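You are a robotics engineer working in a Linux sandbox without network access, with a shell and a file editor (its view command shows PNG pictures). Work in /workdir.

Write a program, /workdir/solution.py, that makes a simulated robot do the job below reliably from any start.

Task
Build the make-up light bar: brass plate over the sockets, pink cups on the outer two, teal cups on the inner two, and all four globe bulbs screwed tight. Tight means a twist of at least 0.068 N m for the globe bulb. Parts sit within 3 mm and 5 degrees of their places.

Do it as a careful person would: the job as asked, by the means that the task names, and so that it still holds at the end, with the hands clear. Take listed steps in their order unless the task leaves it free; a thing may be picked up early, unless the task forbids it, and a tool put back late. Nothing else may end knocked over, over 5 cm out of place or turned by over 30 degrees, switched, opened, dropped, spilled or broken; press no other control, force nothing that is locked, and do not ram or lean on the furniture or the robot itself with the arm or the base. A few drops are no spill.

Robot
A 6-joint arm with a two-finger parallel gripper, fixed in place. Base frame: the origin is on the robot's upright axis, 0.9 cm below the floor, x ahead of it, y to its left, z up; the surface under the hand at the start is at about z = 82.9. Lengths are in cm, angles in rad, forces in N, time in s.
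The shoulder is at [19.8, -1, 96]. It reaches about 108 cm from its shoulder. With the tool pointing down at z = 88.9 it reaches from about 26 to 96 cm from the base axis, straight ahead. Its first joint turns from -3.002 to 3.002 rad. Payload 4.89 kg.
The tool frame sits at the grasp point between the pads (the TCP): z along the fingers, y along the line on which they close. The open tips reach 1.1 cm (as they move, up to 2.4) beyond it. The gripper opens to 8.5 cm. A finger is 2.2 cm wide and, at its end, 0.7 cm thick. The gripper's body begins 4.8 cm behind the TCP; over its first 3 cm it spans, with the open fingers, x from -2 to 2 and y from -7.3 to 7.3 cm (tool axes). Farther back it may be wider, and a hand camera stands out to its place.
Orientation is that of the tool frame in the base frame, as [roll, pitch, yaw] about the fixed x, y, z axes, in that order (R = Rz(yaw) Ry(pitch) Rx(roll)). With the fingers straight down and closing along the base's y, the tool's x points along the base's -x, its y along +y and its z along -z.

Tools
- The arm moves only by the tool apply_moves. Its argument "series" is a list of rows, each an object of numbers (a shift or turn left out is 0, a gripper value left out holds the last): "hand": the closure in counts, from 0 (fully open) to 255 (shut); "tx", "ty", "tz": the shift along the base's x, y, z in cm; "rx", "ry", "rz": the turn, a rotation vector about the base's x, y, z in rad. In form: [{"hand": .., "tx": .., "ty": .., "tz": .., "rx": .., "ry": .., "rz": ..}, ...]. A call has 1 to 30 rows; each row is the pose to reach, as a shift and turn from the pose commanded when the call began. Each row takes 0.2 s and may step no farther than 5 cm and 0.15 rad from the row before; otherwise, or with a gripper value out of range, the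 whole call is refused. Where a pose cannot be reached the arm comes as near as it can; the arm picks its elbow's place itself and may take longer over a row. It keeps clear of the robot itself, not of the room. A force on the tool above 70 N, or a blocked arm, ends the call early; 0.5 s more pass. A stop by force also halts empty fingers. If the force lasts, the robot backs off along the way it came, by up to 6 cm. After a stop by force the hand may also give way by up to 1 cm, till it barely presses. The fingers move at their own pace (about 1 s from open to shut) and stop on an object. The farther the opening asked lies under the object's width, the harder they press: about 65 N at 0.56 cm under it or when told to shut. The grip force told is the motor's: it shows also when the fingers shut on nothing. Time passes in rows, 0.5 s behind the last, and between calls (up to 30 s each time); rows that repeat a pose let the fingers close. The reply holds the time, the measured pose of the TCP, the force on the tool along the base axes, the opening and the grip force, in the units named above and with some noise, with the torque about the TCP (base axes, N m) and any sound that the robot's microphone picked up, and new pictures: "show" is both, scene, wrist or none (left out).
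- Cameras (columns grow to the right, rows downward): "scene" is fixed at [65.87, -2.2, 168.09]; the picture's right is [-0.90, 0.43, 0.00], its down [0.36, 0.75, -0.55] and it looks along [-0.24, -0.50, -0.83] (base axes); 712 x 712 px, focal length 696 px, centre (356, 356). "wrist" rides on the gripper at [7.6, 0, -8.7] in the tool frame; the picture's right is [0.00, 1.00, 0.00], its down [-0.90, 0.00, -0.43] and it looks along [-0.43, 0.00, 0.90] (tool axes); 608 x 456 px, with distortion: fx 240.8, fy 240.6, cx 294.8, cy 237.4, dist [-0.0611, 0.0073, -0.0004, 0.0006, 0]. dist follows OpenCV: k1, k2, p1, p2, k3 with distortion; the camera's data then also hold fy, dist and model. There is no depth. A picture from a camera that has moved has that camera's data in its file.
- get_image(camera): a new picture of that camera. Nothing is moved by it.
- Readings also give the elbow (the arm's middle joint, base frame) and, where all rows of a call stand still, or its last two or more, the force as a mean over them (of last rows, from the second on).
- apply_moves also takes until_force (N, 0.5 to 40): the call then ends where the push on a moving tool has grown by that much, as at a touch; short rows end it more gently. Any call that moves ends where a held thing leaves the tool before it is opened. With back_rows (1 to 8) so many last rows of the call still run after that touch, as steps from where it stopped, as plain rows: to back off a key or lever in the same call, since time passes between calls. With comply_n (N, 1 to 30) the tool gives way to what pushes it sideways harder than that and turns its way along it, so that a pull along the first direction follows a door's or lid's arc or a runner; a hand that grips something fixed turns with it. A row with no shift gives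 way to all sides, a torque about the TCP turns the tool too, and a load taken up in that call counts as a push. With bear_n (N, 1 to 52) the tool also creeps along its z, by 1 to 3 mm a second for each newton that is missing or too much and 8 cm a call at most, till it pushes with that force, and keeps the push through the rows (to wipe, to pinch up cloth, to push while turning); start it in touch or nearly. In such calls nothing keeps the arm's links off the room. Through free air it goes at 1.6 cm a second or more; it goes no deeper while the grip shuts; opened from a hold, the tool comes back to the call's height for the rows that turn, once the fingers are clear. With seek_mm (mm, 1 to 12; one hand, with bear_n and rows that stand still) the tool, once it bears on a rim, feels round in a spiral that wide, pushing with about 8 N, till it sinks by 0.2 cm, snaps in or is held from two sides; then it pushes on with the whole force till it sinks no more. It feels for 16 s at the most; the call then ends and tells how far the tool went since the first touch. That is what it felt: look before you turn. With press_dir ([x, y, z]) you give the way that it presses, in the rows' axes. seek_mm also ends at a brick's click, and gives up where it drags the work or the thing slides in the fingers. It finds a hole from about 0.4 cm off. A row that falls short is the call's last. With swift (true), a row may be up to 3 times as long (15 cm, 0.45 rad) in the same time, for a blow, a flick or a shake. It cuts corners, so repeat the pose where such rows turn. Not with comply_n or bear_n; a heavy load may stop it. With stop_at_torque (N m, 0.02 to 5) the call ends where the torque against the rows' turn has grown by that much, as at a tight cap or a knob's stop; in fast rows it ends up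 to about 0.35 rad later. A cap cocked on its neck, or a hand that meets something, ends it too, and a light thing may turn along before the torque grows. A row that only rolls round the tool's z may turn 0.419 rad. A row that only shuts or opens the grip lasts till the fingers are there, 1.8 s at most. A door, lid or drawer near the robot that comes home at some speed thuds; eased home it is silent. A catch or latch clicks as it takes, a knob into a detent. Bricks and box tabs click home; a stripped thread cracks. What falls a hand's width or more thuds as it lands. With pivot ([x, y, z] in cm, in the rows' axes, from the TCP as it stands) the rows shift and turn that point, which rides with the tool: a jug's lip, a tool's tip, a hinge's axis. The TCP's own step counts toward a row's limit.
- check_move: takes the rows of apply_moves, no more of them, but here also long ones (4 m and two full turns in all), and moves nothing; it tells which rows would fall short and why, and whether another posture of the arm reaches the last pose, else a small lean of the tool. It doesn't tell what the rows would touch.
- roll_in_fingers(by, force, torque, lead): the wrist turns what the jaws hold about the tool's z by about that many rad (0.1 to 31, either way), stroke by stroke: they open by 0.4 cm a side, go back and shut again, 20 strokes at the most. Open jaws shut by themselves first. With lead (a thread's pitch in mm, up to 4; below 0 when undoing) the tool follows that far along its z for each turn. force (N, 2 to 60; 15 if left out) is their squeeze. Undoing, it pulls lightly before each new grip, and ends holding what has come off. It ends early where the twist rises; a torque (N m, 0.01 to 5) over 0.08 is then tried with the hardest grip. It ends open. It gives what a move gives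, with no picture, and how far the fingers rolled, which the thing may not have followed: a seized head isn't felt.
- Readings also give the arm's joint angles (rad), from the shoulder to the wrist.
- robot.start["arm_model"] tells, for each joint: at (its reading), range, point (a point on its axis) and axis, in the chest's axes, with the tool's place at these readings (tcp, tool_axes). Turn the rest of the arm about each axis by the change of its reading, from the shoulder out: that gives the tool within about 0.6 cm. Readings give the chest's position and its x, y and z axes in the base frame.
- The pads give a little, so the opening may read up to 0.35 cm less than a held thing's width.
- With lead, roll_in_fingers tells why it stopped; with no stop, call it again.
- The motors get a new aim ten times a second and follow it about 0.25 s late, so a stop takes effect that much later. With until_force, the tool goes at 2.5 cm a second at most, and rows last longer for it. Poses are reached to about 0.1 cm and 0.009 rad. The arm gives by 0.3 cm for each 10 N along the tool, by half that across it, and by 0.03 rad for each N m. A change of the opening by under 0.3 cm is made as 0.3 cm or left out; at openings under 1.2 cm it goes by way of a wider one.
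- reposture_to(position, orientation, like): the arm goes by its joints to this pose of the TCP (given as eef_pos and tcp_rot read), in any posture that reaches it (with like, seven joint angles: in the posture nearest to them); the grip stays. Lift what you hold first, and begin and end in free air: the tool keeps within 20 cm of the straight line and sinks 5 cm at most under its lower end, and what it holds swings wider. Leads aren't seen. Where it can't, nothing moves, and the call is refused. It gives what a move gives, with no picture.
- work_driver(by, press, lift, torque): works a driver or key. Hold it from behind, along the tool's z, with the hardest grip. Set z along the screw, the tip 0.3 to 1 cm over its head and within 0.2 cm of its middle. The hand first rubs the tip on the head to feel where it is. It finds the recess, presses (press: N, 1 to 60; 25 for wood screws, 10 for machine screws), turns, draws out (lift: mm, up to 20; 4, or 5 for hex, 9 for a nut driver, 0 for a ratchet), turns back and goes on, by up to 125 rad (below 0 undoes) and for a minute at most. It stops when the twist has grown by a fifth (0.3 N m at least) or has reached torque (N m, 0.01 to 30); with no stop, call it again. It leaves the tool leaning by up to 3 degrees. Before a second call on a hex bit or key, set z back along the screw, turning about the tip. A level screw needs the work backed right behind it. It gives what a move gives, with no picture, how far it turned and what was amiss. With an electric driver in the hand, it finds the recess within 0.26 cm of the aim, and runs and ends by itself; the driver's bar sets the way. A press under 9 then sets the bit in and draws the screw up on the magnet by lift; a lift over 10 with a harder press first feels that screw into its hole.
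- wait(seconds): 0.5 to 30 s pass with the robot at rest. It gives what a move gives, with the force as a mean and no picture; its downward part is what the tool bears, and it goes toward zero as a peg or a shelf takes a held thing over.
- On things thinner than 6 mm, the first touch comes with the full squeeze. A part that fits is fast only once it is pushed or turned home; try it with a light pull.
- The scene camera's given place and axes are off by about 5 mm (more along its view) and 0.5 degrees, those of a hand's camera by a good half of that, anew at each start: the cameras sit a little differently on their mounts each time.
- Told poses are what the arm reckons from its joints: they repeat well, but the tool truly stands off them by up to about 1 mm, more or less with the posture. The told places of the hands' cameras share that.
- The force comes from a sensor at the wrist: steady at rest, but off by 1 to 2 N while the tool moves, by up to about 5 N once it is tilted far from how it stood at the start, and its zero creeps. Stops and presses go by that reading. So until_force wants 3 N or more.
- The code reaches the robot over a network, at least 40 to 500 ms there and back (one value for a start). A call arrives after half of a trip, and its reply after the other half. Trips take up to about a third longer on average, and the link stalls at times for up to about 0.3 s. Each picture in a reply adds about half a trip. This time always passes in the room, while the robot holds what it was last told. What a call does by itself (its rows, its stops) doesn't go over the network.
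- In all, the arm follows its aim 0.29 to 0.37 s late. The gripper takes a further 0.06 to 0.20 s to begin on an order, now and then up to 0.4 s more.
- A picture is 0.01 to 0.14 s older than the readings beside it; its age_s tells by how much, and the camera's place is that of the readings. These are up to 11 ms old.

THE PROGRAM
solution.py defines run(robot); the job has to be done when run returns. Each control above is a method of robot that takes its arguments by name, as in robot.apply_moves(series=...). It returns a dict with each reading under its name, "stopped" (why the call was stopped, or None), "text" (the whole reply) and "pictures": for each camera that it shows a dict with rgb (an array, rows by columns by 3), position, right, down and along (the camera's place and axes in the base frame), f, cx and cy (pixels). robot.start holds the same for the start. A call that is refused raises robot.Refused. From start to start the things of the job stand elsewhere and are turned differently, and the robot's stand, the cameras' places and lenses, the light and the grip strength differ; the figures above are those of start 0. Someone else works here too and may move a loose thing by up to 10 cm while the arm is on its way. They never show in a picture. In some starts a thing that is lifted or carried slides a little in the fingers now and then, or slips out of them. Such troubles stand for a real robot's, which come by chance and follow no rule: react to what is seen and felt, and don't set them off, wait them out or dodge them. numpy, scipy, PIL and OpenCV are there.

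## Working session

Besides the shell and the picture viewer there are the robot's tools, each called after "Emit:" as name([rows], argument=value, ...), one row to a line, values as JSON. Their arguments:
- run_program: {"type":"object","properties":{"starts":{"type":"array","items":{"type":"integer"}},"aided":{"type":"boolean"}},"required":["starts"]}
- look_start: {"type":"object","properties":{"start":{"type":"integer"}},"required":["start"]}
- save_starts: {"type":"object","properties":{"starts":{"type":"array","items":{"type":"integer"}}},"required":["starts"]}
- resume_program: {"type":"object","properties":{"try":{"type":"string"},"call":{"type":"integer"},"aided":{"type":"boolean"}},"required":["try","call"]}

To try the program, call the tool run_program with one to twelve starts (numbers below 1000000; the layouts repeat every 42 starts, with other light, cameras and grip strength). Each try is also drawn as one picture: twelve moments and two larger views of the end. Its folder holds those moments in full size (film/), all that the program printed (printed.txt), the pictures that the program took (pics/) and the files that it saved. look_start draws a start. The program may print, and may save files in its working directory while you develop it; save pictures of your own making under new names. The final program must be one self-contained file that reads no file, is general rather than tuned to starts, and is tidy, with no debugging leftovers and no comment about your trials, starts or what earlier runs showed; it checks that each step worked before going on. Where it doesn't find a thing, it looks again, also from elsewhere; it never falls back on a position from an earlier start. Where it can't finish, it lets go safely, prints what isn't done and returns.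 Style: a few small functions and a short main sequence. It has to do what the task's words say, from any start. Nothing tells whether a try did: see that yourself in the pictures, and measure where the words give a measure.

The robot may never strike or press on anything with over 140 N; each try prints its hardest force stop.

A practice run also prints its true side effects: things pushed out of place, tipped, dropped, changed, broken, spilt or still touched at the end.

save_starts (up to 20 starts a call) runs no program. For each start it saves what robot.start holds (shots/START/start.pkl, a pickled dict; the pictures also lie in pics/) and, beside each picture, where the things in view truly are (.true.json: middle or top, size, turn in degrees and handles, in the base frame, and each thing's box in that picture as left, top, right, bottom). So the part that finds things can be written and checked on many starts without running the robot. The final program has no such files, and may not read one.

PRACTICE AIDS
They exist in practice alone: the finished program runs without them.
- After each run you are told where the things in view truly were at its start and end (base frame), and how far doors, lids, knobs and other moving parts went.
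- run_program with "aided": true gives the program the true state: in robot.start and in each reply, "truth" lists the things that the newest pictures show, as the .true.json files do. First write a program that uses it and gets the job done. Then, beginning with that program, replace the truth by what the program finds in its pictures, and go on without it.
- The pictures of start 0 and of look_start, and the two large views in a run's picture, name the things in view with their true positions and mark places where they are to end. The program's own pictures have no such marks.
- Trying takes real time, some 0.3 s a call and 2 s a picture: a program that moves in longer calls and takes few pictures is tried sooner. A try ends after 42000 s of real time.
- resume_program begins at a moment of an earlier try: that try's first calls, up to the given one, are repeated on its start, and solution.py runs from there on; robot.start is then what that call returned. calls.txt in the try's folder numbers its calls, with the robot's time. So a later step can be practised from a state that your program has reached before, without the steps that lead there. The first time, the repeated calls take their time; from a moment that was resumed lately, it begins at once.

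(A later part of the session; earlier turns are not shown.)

Emit:
run_program(starts=[12,13,14,21,22,29], aided=true)

```text
start 12: the program ran to its end; ended at 1139 s after 731 calls; force stops 0; side effects: none; picture: runs/021_start12/film.png
truly, at the start (base frame, cm): brass cover plate middle [60.1, 21.1, 84.1], turned -91.0 degrees; fluted socket cup middle [45.9, 58.4, 83.2], turned 47.0 degrees; fluted socket cup middle [57.7, 54.2, 84.4], turned -91.0 degrees; fluted socket cup middle [70.9, 53.8, 84.4], turned -91.0 degrees; fluted socket cup middle [64.3, 54.0, 84.4], turned -91.0 degrees; globe bulb middle [69.6, 30.0, 87.7], turned -91.0 degrees; globe bulb middle [69.4, 22.0, 87.7], turned -91.0 degrees; globe bulb middle [69.2, 14.0, 87.7], turned -91.0 degrees; globe bulb middle [68.9, 6.0, 87.7], turned -91.0 degrees; light bar base middle [51.1, 21.3, 85.7], turned -91.0 degrees; light bar work board middle [60.4, 30.8, 83.9], turned -91.0 degrees; nail lamp button middle [86.0, 16.1, 93.1], slid to -0.0 (shut 0.0, open 0.3); curling wand switch middle [58.4, -8.7, 86.6], turned to -0.0 degrees (shut 0.0, open 50.0); wax heat dial middle [74.9, 42.9, 86.2], turned to 0.0 degrees (shut 0.0, open 140.0); nail lamp middle [84.1, 21.7, 87.4], turned -91.0 degrees
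truly, at the end (base frame, cm): brass cover plate middle [51.0, 21.3, 85.1], turned -91.0 degrees; fluted socket cup middle [50.6, 8.6, 86.9], turned -6.0 degrees; fluted socket cup middle [50.9, 17.1, 86.9], turned -142.0 degrees; fluted socket cup middle [60.9, 26.7, 84.4], turned -27.0 degrees; fluted socket cup middle [60.6, 11.2, 84.4], turned -19.0 degrees; globe bulb middle [51.0, 17.0, 90.9], turned -121.0 degrees; globe bulb middle [66.5, 17.0, 85.3], turned -108.0 degrees; globe bulb middle [50.7, 8.5, 90.9], turned -103.0 degrees; globe bulb middle [55.6, 6.0, 87.3], turned -84.0 degrees; light bar base middle [51.1, 21.3, 85.7], turned -91.0 degrees; light bar work board middle [60.4, 30.8, 83.9], turned -91.0 degrees; nail lamp button middle [86.0, 16.1, 93.1], slid to -0.0 (shut 0.0, open 0.3); curling wand switch middle [58.4, -8.7, 86.6], turned to -0.0 degrees (shut 0.0, open 50.0); nail lamp middle [84.1, 21.7, 87.4], turned -91.0 degrees; rechargeable cell middle [68.9, -9.1, 83.0], turned -71.0 degrees; curling wand cord middle [85.1, -1.0, 87.1]
truly, parts that move: nail lamp button slides from 0 (shut) to 3 (open) mm: -0 at the start, -0 to -0 on the way, -0 at the end; curling wand switch turns from 0 (shut) to 50 (open) degrees: -0 at the start, -0 to -0 on the way, -0 at the end; wax heat dial turns from 0 (shut) to 140 (open) degrees: 0 at the start, 0 to 0 on the way, 0 at the end; hair dryer switch turns from 0 (shut) to 50 (open) degrees: -0 at the start, -0 to -0 on the way, -0 at the end; roller heater switch turns from 0 (shut) to 50 (open) degrees: -0 at the start, -0 to -0 on the way, -0 at the end; roller heater lid turns from 0 (shut) to 95 (open) degrees: -0 at the start, -0 to -0 on the way, -0 at the end; lavender oil bottle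 pump slides from 0 (shut) to 14 (open) mm: -0 at the start, -0 to -0 on the way, -0 at the end; diffuser button slides from 0 (shut) to 3 (open) mm: -0 at the start, -0 to -0 on the way, -0 at the end
trying again: the pink cup was not gripped
FAILED pink cup 3 no pink cup is to be seen
FAILED teal cup 2 no teal cup is to be seen
trying again: something is in the way round the bulb
trying again: something is in the way round the bulb
trying again: something is in the way round the bulb
trying again: something is in the way round the bulb
trying again: something is in the way round the bulb
trying again: something is in the way round the bulb
FAILED bulb 2 the bulb could not be put on
trying again: something is in the way round the bulb
trying again: something is in the way round the bulb
trying again: something is in the way round the bulb
trying again: something is in the way round the bulb
trying again: something is in the way round the bulb
trying again: something is in the way round the bulb
FAILED bulb 3 the bulb could not be put on
The light bar is built.

start 13: the program ran to its end; ended at 979 s after 621 calls; force stops 0; side effects: green cell was pushed out of place; picture: runs/021_start13/film.png
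truly, at the start (base frame, cm): brass cover plate middle [62.3, -0.1, 83.7], turned -88.0 degrees; fluted socket cup middle [51.5, 42.1, 82.7], turned 165.0 degrees; fluted socket cup middle [57.8, 32.8, 83.9], turned -88.0 degrees; fluted socket cup middle [71.0, 33.3, 83.9], turned -88.0 degrees; fluted socket cup middle [64.4, 33.0, 83.9], turned -88.0 degrees; globe bulb middle [71.1, 9.4, 87.3], turned -88.0 degrees; globe bulb middle [71.4, 1.4, 87.3], turned -88.0 degrees; globe bulb middle [71.7, -6.5, 87.3], turned -88.0 degrees; globe bulb middle [72.0, -14.5, 87.3], turned -88.0 degrees; light bar base middle [53.3, -0.4, 85.2], turned -88.0 degrees; light bar work board middle [61.9, 9.6, 83.4], turned -88.0 degrees; curling wand switch middle [62.3, -29.9, 86.2], turned to -0.0 degrees (shut 0.0, open 50.0); nail lamp button middle [88.4, -3.5, 92.6], slid to -0.0 (shut 0.0, open 0.3); nail lamp middle [86.2, 2.0, 87.0], turned -88.0 degrees; rechargeable cell middle [72.9, -29.6, 82.6], turned -68.0 degrees; curling wand middle [63.2, -39.9, 83.6], turned -88.0 degrees
truly, at the end (base frame, cm): brass cover plate middle [53.3, -0.4, 84.7], turned -88.0 degrees; fluted socket cup middle [53.7, -13.2, 86.4], turned 126.0 degrees; fluted socket cup middle [53.5, -4.6, 86.4], turned -112.0 degrees; fluted socket cup middle [61.0, 4.0, 83.9], turned -76.0 degrees; fluted socket cup middle [61.9, -13.1, 83.9], turned -68.0 degrees; globe bulb middle [71.1, 9.4, 87.3], turned -88.0 degrees; globe bulb middle [71.5, 1.4, 87.3], turned -88.0 degrees; globe bulb middle [71.7, -6.5, 87.3], turned -88.0 degrees; globe bulb middle [72.0, -14.5, 87.3], turned -88.0 degrees; rechargeable cell middle [73.2, -33.3, 82.6], turned -54.0 degrees; sprung minus contact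 middle [85.3, -30.1, 84.1], slid to -0.0 (shut 0.0, open 0.4); battery charger middle [86.6, -30.0, 83.1], turned -88.0 degrees; lavender oil bottle middle [75.0, -48.0, 88.4], turned -88.0 degrees; diffuser button middle [81.2, -46.2, 83.8], slid to -0.0 (shut 0.0, open 0.3); curling wand middle [63.2, -39.9, 83.6], turned -88.0 degrees; curling wand switch middle [62.3, -29.9, 86.2], turned to -0.0 degrees (shut 0.0, open 50.0)
truly, parts that move: curling wand switch turns from 0 (shut) to 50 (open) degrees: -0 at the start, -0 to -0 on the way, -0 at the end; nail lamp button slides from 0 (shut) to 3 (open) mm: -0 at the start, -0 to -0 on the way, -0 at the end; wax heat dial turns from 0 (shut) to 140 (open) degrees: 0 at the start, 0 to 0 on the way, 0 at the end; roller heater switch turns from 0 (shut) to 50 (open) degrees: -0 at the start, -0 to -0 on the way, -0 at the end; hair dryer switch turns from 0 (shut) to 50 (open) degrees: -0 at the start, -0 to -0 on the way, -0 at the end; roller heater lid turns from 0 (shut) to 95 (open) degrees: -0 at the start, -0 to -0 on the way, -0 at the end; sprung minus contact slides from 0 (shut) to 4 (open) mm: -0 at the start, -0 to -0 on the way, -0 at the end; cleaner start button slides from 0 (shut) to 3 (open) mm: -0 at the start, -0 to -0 on the way, -0 at the end
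trying again: the pink cup was not gripped
trying again: the pink cup was not gripped
trying again: the pink cup was not gripped
FAILED pink cup 3 the hand did not get where it was sent
trying again: the teal cup was not gripped
trying again: something is in the way round the teal cup
trying again: something is in the way round the teal cup
trying again: something is in the way round the teal cup
FAILED teal cup 2 the hand did not get where it was sent
Stopped: the hand did not get where it was sent. Not done: the teal cup on socket 3, the bulb in socket 1, tightening bulb 1, the bulb in socket 2, tightening bulb 2, the bulb in socket 3, tightening bulb 3, the bulb in socket 4, tightening bulb 4.
~~^^^^^^^^^^^^
  File "solution.py", line 858, in run
    arm.move(arm.aim + 8 * UP)
    ~~~~~~~~^^^^^^^^^^^^^^^^^^
  File "solution.py", line 372, in move
    raise Trouble(self.reply["stopped"] or "the hand did not get where it was sent")
<run_path>.Trouble: the hand did not get where it was sent

start 14: the program ran to its end; ended at 923 s after 597 calls; force stops 0; side effects: none; picture: runs/021_start14/film.png
truly, at the start (base frame, cm): brass cover plate middle [29.0, -60.5, 84.2], turned 177.0 degrees; fluted socket cup middle [65.0, -43.7, 83.2], turned -148.0 degrees; fluted socket cup middle [62.1, -58.8, 84.4], turned 177.0 degrees; fluted socket cup middle [61.5, -72.0, 84.4], turned 177.0 degrees; fluted socket cup middle [61.8, -65.4, 84.4], turned 177.0 degrees; globe bulb middle [37.7, -70.1, 87.8], turned 177.0 degrees; globe bulb middle [29.7, -69.8, 87.8], turned 177.0 degrees; globe bulb middle [21.8, -69.4, 87.8], turned 177.0 degrees; globe bulb middle [13.8, -69.0, 87.8], turned 177.0 degrees; curling wand switch middle [-0.7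, -58.1, 86.7], turned to -0.0 degrees (shut 0.0, open 50.0); curling wand middle [-10.7, -58.1, 84.1], turned 177.0 degrees; lavender oil bottle pump middle [-19.8, -68.6, 97.9], slid to -0.0 (shut 0.0, open 1.4); rechargeable cell middle [-1.4, -68.6, 83.1], turned -163.0 degrees; lavender oil bottle middle [-19.8, -69.2, 88.9], turned 177.0 degrees; light bar base middle [29.4, -51.5, 85.7], turned 177.0 degrees; sprung minus contact middle [-2.8, -81.0, 84.7], slid to -0.0 (shut 0.0, open 0.4)
truly, at the end (base frame, cm): brass cover plate middle [29.3, -51.5, 85.2], turned 177.0 degrees; fluted socket cup middle [16.6, -50.8, 86.9], turned 160.0 degrees; fluted socket cup middle [25.1, -51.3, 86.9], turned 117.0 degrees; fluted socket cup middle [33.6, -51.7, 86.9], turned 116.0 degrees; fluted socket cup middle [14.6, -59.8, 84.4], turned -130.0 degrees; globe bulb middle [37.7, -70.1, 87.8], turned 177.0 degrees; globe bulb middle [29.7, -69.8, 87.8], turned 177.0 degrees; globe bulb middle [16.7, -50.9, 91.0], turned 165.0 degrees; globe bulb middle [38.6, -56.7, 85.4], turned -62.0 degrees; light bar work board middle [38.7, -61.0, 83.9], turned 177.0 degrees; light bar base middle [29.4, -51.5, 85.7], turned 177.0 degrees; wax heat dial middle [50.5, -75.8, 86.2], turned to 0.0 degrees (shut 0.0, open 140.0); wax warmer middle [50.1, -84.6, 86.0], turned 177.0 degrees; nail lamp middle [29.0, -84.5, 87.5], turned 177.0 degrees; roller heater switch middle [65.3, -79.2, 85.1], turned to -0.0 degrees (shut 0.0, open 50.0); hair dryer middle [74.9, -67.8, 85.8], turned 177.0 degrees
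truly, parts that move: curling wand switch turns from 0 (shut) to 50 (open) degrees: -0 at the start, -0 to -0 on the way, -0 at the end; lavender oil bottle pump slides from 0 (shut) to 14 (open) mm: -0 at the start, -0 to -0 on the way, -0 at the end; sprung minus contact slides from 0 (shut) to 4 (open) mm: -0 at the start, -0 to -0 on the way, -0 at the end; nail lamp button slides from 0 (shut) to 3 (open) mm: -0 at the start, -0 to -0 on the way, -0 at the end; wax heat dial turns from 0 (shut) to 140 (open) degrees: 0 at the start, 0 to 0 on the way, 0 at the end; roller drawer slides from 0 (shut) to 240 (open) mm: 0 at the start, 0 to 0 on the way, 0 at the end; roller heater switch turns from 0 (shut) to 50 (open) degrees: -0 at the start, -0 to -0 on the way, -0 at the end; hair dryer switch turns from 0 (shut) to 50 (open) degrees: -0 at the start, -0 to -0 on the way, -0 at the end
FAILED pink cup 3 a place is out of reach
trying again: the teal cup slipped out
trying again: the teal cup slipped out
trying again: something is in the way round the bulb
trying again: the hand did not get where it was sent
FAILED bulb 1 the hand did not get where it was sent
trying again: something is in the way round the bulb
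FAILED bulb 2 the hand did not get where it was sent
trying again: something is in the way round the bulb
trying again: the hand did not get where it was sent
FAILED bulb 3 the hand did not get where it was sent
The light bar is built.
~~^^^^^^^^^^^^
  File "solution.py", line 858, in run
    arm.move(arm.aim + 8 * UP)
    ~~~~~~~~^^^^^^^^^^^^^^^^^^
  File "solution.py", line 372, in move
    raise Trouble(self.reply["stopped"] or "the hand did not get where it was sent")
<run_path>.Trouble: the hand did not get where it was sent

start 21: the program ran to its end; ended at 1174 s after 797 calls; force stops 0; side effects: none; picture: runs/021_start21/film.png
truly, at the start (base frame, cm): brass cover plate middle [49.9, 47.6, 83.7], turned -78.0 degrees; fluted socket cup middle [28.6, 81.2, 83.5], turned -145.0 degrees; fluted socket cup middle [39.6, 79.1, 84.0], turned -78.0 degrees; fluted socket cup middle [52.5, 82.0, 84.0], turned -78.0 degrees; fluted socket cup middle [46.0, 80.5, 84.0], turned -78.0 degrees; globe bulb middle [56.9, 58.6, 87.3], turned -78.0 degrees; globe bulb middle [58.7, 50.8, 87.3], turned -78.0 degrees; globe bulb middle [60.4, 42.9, 87.3], turned -78.0 degrees; globe bulb middle [62.1, 35.1, 87.3], turned -78.0 degrees; light bar base middle [41.2, 45.7, 85.3], turned -78.0 degrees; light bar work board middle [47.8, 57.1, 83.5], turned -78.0 degrees; curling wand switch middle [55.4, 18.3, 86.2], turned to -0.0 degrees (shut 0.0, open 50.0)
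truly, at the end (base frame, cm): brass cover plate middle [47.9, 46.9, 83.7], turned -80.0 degrees; fluted socket cup middle [38.4, 58.2, 86.2], turned 176.0 degrees; fluted socket cup middle [42.0, 41.6, 86.2], turned -129.0 degrees; fluted socket cup middle [40.1, 49.8, 86.2], turned -158.0 degrees; fluted socket cup middle [43.9, 33.2, 86.2], turned -128.0 degrees; globe bulb middle [57.0, 58.6, 87.3], turned -77.0 degrees; globe bulb middle [52.0, 56.9, 84.9], turned 46.0 degrees; globe bulb middle [43.8, 33.3, 90.5], turned -105.0 degrees; globe bulb middle [42.0, 41.6, 90.5], turned -164.0 degrees; light bar work board middle [47.8, 57.1, 83.5], turned -78.0 degrees; wax heat dial middle [59.0, 72.3, 85.8], turned to 0.0 degrees (shut 0.0, open 140.0); light bar base middle [41.1, 45.7, 85.3], turned -78.0 degrees; wax warmer middle [67.6, 74.3, 85.5], turned -78.0 degrees; nail lamp middle [73.1, 54.0, 87.0], turned -78.0 degrees; nail lamp button middle [76.3, 49.0, 92.7], slid to -0.0 (shut 0.0, open 0.3); roller heater switch middle [58.5, 87.6, 84.6], turned to -0.0 degrees (shut 0.0, open 50.0)
truly, parts that move: curling wand switch turns from 0 (shut) to 50 (open) degrees: -0 at the start, -0 to -0 on the way, -0 at the end; nail lamp button slides from 0 (shut) to 3 (open) mm: -0 at the start, -0 to -0 on the way, -0 at the end; wax heat dial turns from 0 (shut) to 140 (open) degrees: 0 at the start, 0 to 0 on the way, 0 at the end; roller drawer slides from 0 (shut) to 240 (open) mm: 39 at the start, 39 to 39 on the way, 39 at the end; roller heater switch turns from 0 (shut) to 50 (open) degrees: -0 at the start, -0 to -0 on the way, -0 at the end; hair dryer switch turns from 0 (shut) to 50 (open) degrees: -0 at the start, -0 to -0 on the way, -0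 at the end; roller heater lid turns from 0 (shut) to 95 (open) degrees: -0 at the start, -0 to -0 on the way, -0 at the end; sprung minus contact slides from 0 (shut) to 4 (open) mm: -0 at the start, -0 to -0 on the way, -0 at the end
trying again: something is in the way round the brass plate
trying again: something is in the way round the brass plate
trying again: something is in the way round the brass plate
trying again: something is in the way round the brass plate
trying again: something is in the way round the brass plate
FAILED brass plate None the brass plate could not be put on
trying again: the teal cup was not gripped
trying again: something is in the way round the bulb
trying again: something is in the way round the bulb
trying again: something is in the way round the bulb
trying again: something is in the way round the bulb
trying again: something is in the way round the bulb
FAILED bulb 2 the bulb could not be put on
trying again: something is in the way round the bulb
trying again: something is in the way round the bulb
trying again: something is in the way round the bulb
trying again: something is in the way round the bulb
trying again: something is in the way round the bulb
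FAILED bulb 3 the hand did not get where it was sent
Stopped: the hand did not get where it was sent. Not done: the bulb in socket 4, tightening bulb 4.
~~^^^^^^^^^^^^
  File "solution.py", line 858, in run
    arm.move(arm.aim + 8 * UP)
    ~~~~~~~~^^^^^^^^^^^^^^^^^^
  File "solution.py", line 372, in move
    raise Trouble(self.reply["stopped"] or "the hand did not get where it was sent")
<run_path>.Trouble: the hand did not get where it was sent

start 22: the program ran to its end; ended at 1391 s after 754 calls; force stops 0; side effects: none; picture: runs/021_start22/film.png
truly, at the start (base frame, cm): brass cover plate middle [30.6, -61.4, 83.4], turned -180.0 degrees; fluted socket cup middle [65.8, -47.4, 83.2], turned 45.0 degrees; fluted socket cup middle [63.6, -57.9, 83.7], turned -180.0 degrees; fluted socket cup middle [63.7, -71.1, 83.7], turned -180.0 degrees; fluted socket cup middle [63.7, -64.5, 83.7], turned -180.0 degrees; globe bulb middle [39.9, -70.5, 87.0], turned -180.0 degrees; globe bulb middle [31.9, -70.5, 87.0], turned -180.0 degrees; globe bulb middle [23.9, -70.6, 87.0], turned -180.0 degrees; globe bulb middle [15.9, -70.6, 87.0], turned -180.0 degrees; curling wand switch middle [0.8, -60.5, 85.9], turned to -0.0 degrees (shut 0.0, open 50.0); lavender oil bottle pump middle [-17.6, -72.0, 97.2], slid to -0.0 (shut 0.0, open 1.4); curling wand middle [-9.2, -61.1, 83.3], turned -180.0 degrees; rechargeable cell middle [0.8, -71.1, 82.3], turned -160.0 degrees; lavender oil bottle middle [-17.6, -72.6, 88.1], turned -180.0 degrees; sprung minus contact middle [0.0, -83.5, 83.9], slid to -0.0 (shut 0.0, open 0.4); oil diffuser lid middle [-16.0, -86.1, 92.3], turned to -0.0 degrees (shut 0.0, open 100.0)
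truly, at the end (base frame, cm): brass cover plate middle [30.6, -52.4, 84.4], turned -180.0 degrees; fluted socket cup middle [43.4, -52.3, 86.2], turned -44.0 degrees; fluted socket cup middle [25.2, -62.5, 83.7], turned -90.0 degrees; fluted socket cup middle [26.4, -52.4, 86.2], turned 139.0 degrees; fluted socket cup middle [17.9, -52.4, 86.2], turned 138.0 degrees; globe bulb middle [43.4, -52.2, 90.2], turned 151.0 degrees; globe bulb middle [31.9, -70.6, 87.0], turned -180.0 degrees; globe bulb middle [24.0, -70.7, 87.0], turned 178.0 degrees; globe bulb middle [17.3, -57.5, 84.6], turned -85.0 degrees; light bar base middle [30.6, -52.3, 85.0], turned -180.0 degrees; light bar work board middle [40.3, -61.3, 83.2], turned -180.0 degrees; wax heat dial middle [52.9, -75.4, 85.5], turned to 0.0 degrees (shut 0.0, open 140.0); wax warmer middle [53.0, -84.2, 85.2], turned -180.0 degrees; nail lamp button middle [26.5, -87.4, 92.4], slid to -0.0 (shut 0.0, open 0.3); roller heater switch middle [67.9, -78.1, 84.3], turned to -0.0 degrees (shut 0.0, open 50.0); hair dryer middle [76.9, -66.1, 85.1], turned -180.0 degrees
truly, parts that move: curling wand switch turns from 0 (shut) to 50 (open) degrees: -0 at the start, -0 to -0 on the way, -0 at the end; lavender oil bottle pump slides from 0 (shut) to 14 (open) mm: -0 at the start, -0 to -0 on the way, -0 at the end; sprung minus contact slides from 0 (shut) to 4 (open) mm: -0 at the start, -0 to -0 on the way, -0 at the end; oil diffuser lid turns from 0 (shut) to 100 (open) degrees: -0 at the start, -0 to -0 on the way, -0 at the end; nail lamp button slides from 0 (shut) to 3 (open) mm: -0 at the start, -0 to -0 on the way, -0 at the end; wax heat dial turns from 0 (shut) to 140 (open) degrees: 0 at the start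, 0 to 0 on the way, 0 at the end; roller heater switch turns from 0 (shut) to 50 (open) degrees: -0 at the start, -0 to -0 on the way, -0 at the end; hair dryer switch turns from 0 (shut) to 50 (open) degrees: -0 at the start, -0 to -0 on the way, -0 at the end
FAILED teal cup 2 no teal cup is to be seen
trying again: something is in the way round the bulb
trying again: something is in the way round the bulb
trying again: something is in the way round the bulb
trying again: something is in the way round the bulb
trying again: something is in the way round the bulb
FAILED bulb 0 the bulb could not be put on
trying again: something is in the way round the bulb
trying again: something is in the way round the bulb
trying again: something is in the way round the bulb
trying again: something is in the way round the bulb
trying again: something is in the way round the bulb
trying again: something is in the way round the bulb
FAILED bulb 1 the bulb could not be put on
trying again: something is in the way round the bulb
trying again: something is in the way round the bulb
trying again: something is in the way round the bulb
trying again: something is in the way round the bulb
trying again: something is in the way round the bulb
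trying again: something is in the way round the bulb
FAILED bulb 2 the bulb could not be put on
The light bar is built.

start 29: the program ran to its end; ended at 1243 s after 720 calls; force stops 0; side effects: none; picture: runs/021_start29/film.png
truly, at the start (base frame, cm): brass cover plate middle [32.3, -60.0, 83.0], turned 177.0 degrees; fluted socket cup middle [72.8, -53.0, 82.1], turned 18.0 degrees; fluted socket cup middle [65.4, -58.5, 83.3], turned 177.0 degrees; fluted socket cup middle [64.7, -71.6, 83.3], turned 177.0 degrees; fluted socket cup middle [65.0, -65.1, 83.3], turned 177.0 degrees; globe bulb middle [41.0, -69.7, 86.6], turned 177.0 degrees; globe bulb middle [33.0, -69.3, 86.6], turned 177.0 degrees; globe bulb middle [25.0, -68.9, 86.6], turned 177.0 degrees; globe bulb middle [17.0, -68.5, 86.6], turned 177.0 degrees; lavender oil bottle pump middle [-16.5, -67.9, 96.8], slid to -0.0 (shut 0.0, open 1.4); oil diffuser lid middle [-15.8, -82.1, 91.9], turned to -0.0 degrees (shut 0.0, open 100.0); oil diffuser plug middle [-10.4, -95.1, 107.1], turned 177.0 degrees; lavender oil bottle middle [-16.6, -68.5, 87.7], turned 177.0 degrees; battery charger plug middle [3.1, -95.8, 107.1], turned 177.0 degrees; oil diffuser middle [-15.7, -81.8, 85.6], turned 177.0 degrees; diffuser button middle [-15.4, -74.9, 83.2], slid to -0.0 (shut 0.0, open 0.3)
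truly, at the end (base frame, cm): brass cover plate middle [32.8, -51.0, 84.0], turned 177.0 degrees; fluted socket cup middle [20.0, -50.4, 85.8], turned -34.0 degrees; fluted socket cup middle [28.5, -50.7, 85.8], turned 114.0 degrees; fluted socket cup middle [36.6, -59.3, 83.3], turned -138.0 degrees; fluted socket cup middle [20.4, -59.9, 83.3], turned -160.0 degrees; globe bulb middle [37.0, -51.3, 89.8], turned 109.0 degrees; globe bulb middle [28.5, -50.8, 89.8], turned -131.0 degrees; globe bulb middle [20.0, -50.4, 89.8], turned 154.0 degrees; globe bulb middle [45.5, -51.7, 89.8], turned 68.0 degrees; light bar base middle [32.8, -51.0, 84.6], turned 177.0 degrees; light bar work board middle [41.9, -60.6, 82.8], turned 177.0 degrees; wax heat dial middle [53.7, -75.4, 85.1], turned to 0.0 degrees (shut 0.0, open 140.0); wax warmer middle [53.2, -84.2, 84.8], turned 177.0 degrees; nail lamp button middle [26.6, -85.8, 92.0], slid to -0.0 (shut 0.0, open 0.3); roller heater switch middle [68.5, -78.9, 83.9], turned to -0.0 degrees (shut 0.0, open 50.0); hair dryer middle [78.1, -67.5, 84.7], turned 177.0 degrees
truly, parts that move: lavender oil bottle pump slides from 0 (shut) to 14 (open) mm: -0 at the start, -0 to -0 on the way, -0 at the end; oil diffuser lid turns from 0 (shut) to 100 (open) degrees: -0 at the start, -0 to -0 on the way, -0 at the end; diffuser button slides from 0 (shut) to 3 (open) mm: -0 at the start, -0 to -0 on the way, -0 at the end; nail lamp button slides from 0 (shut) to 3 (open) mm: -0 at the start, -0 to -0 on the way, -0 at the end; wax heat dial turns from 0 (shut) to 140 (open) degrees: 0 at the start, 0 to 0 on the way, 0 at the end; curling wand switch turns from 0 (shut) to 50 (open) degrees: -0 at the start, -0 to -0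 on the way, -0 at the end; roller heater switch turns from 0 (shut) to 50 (open) degrees: -0 at the start, -0 to -0 on the way, -0 at the end; hair dryer switch turns from 0 (shut) to 50 (open) degrees: -0 at the start, -0 to -0 on the way, -0 at the end
FAILED pink cup 3 a place is out of reach
FAILED teal cup 2 no teal cup is to be seen
The light bar is built.
```

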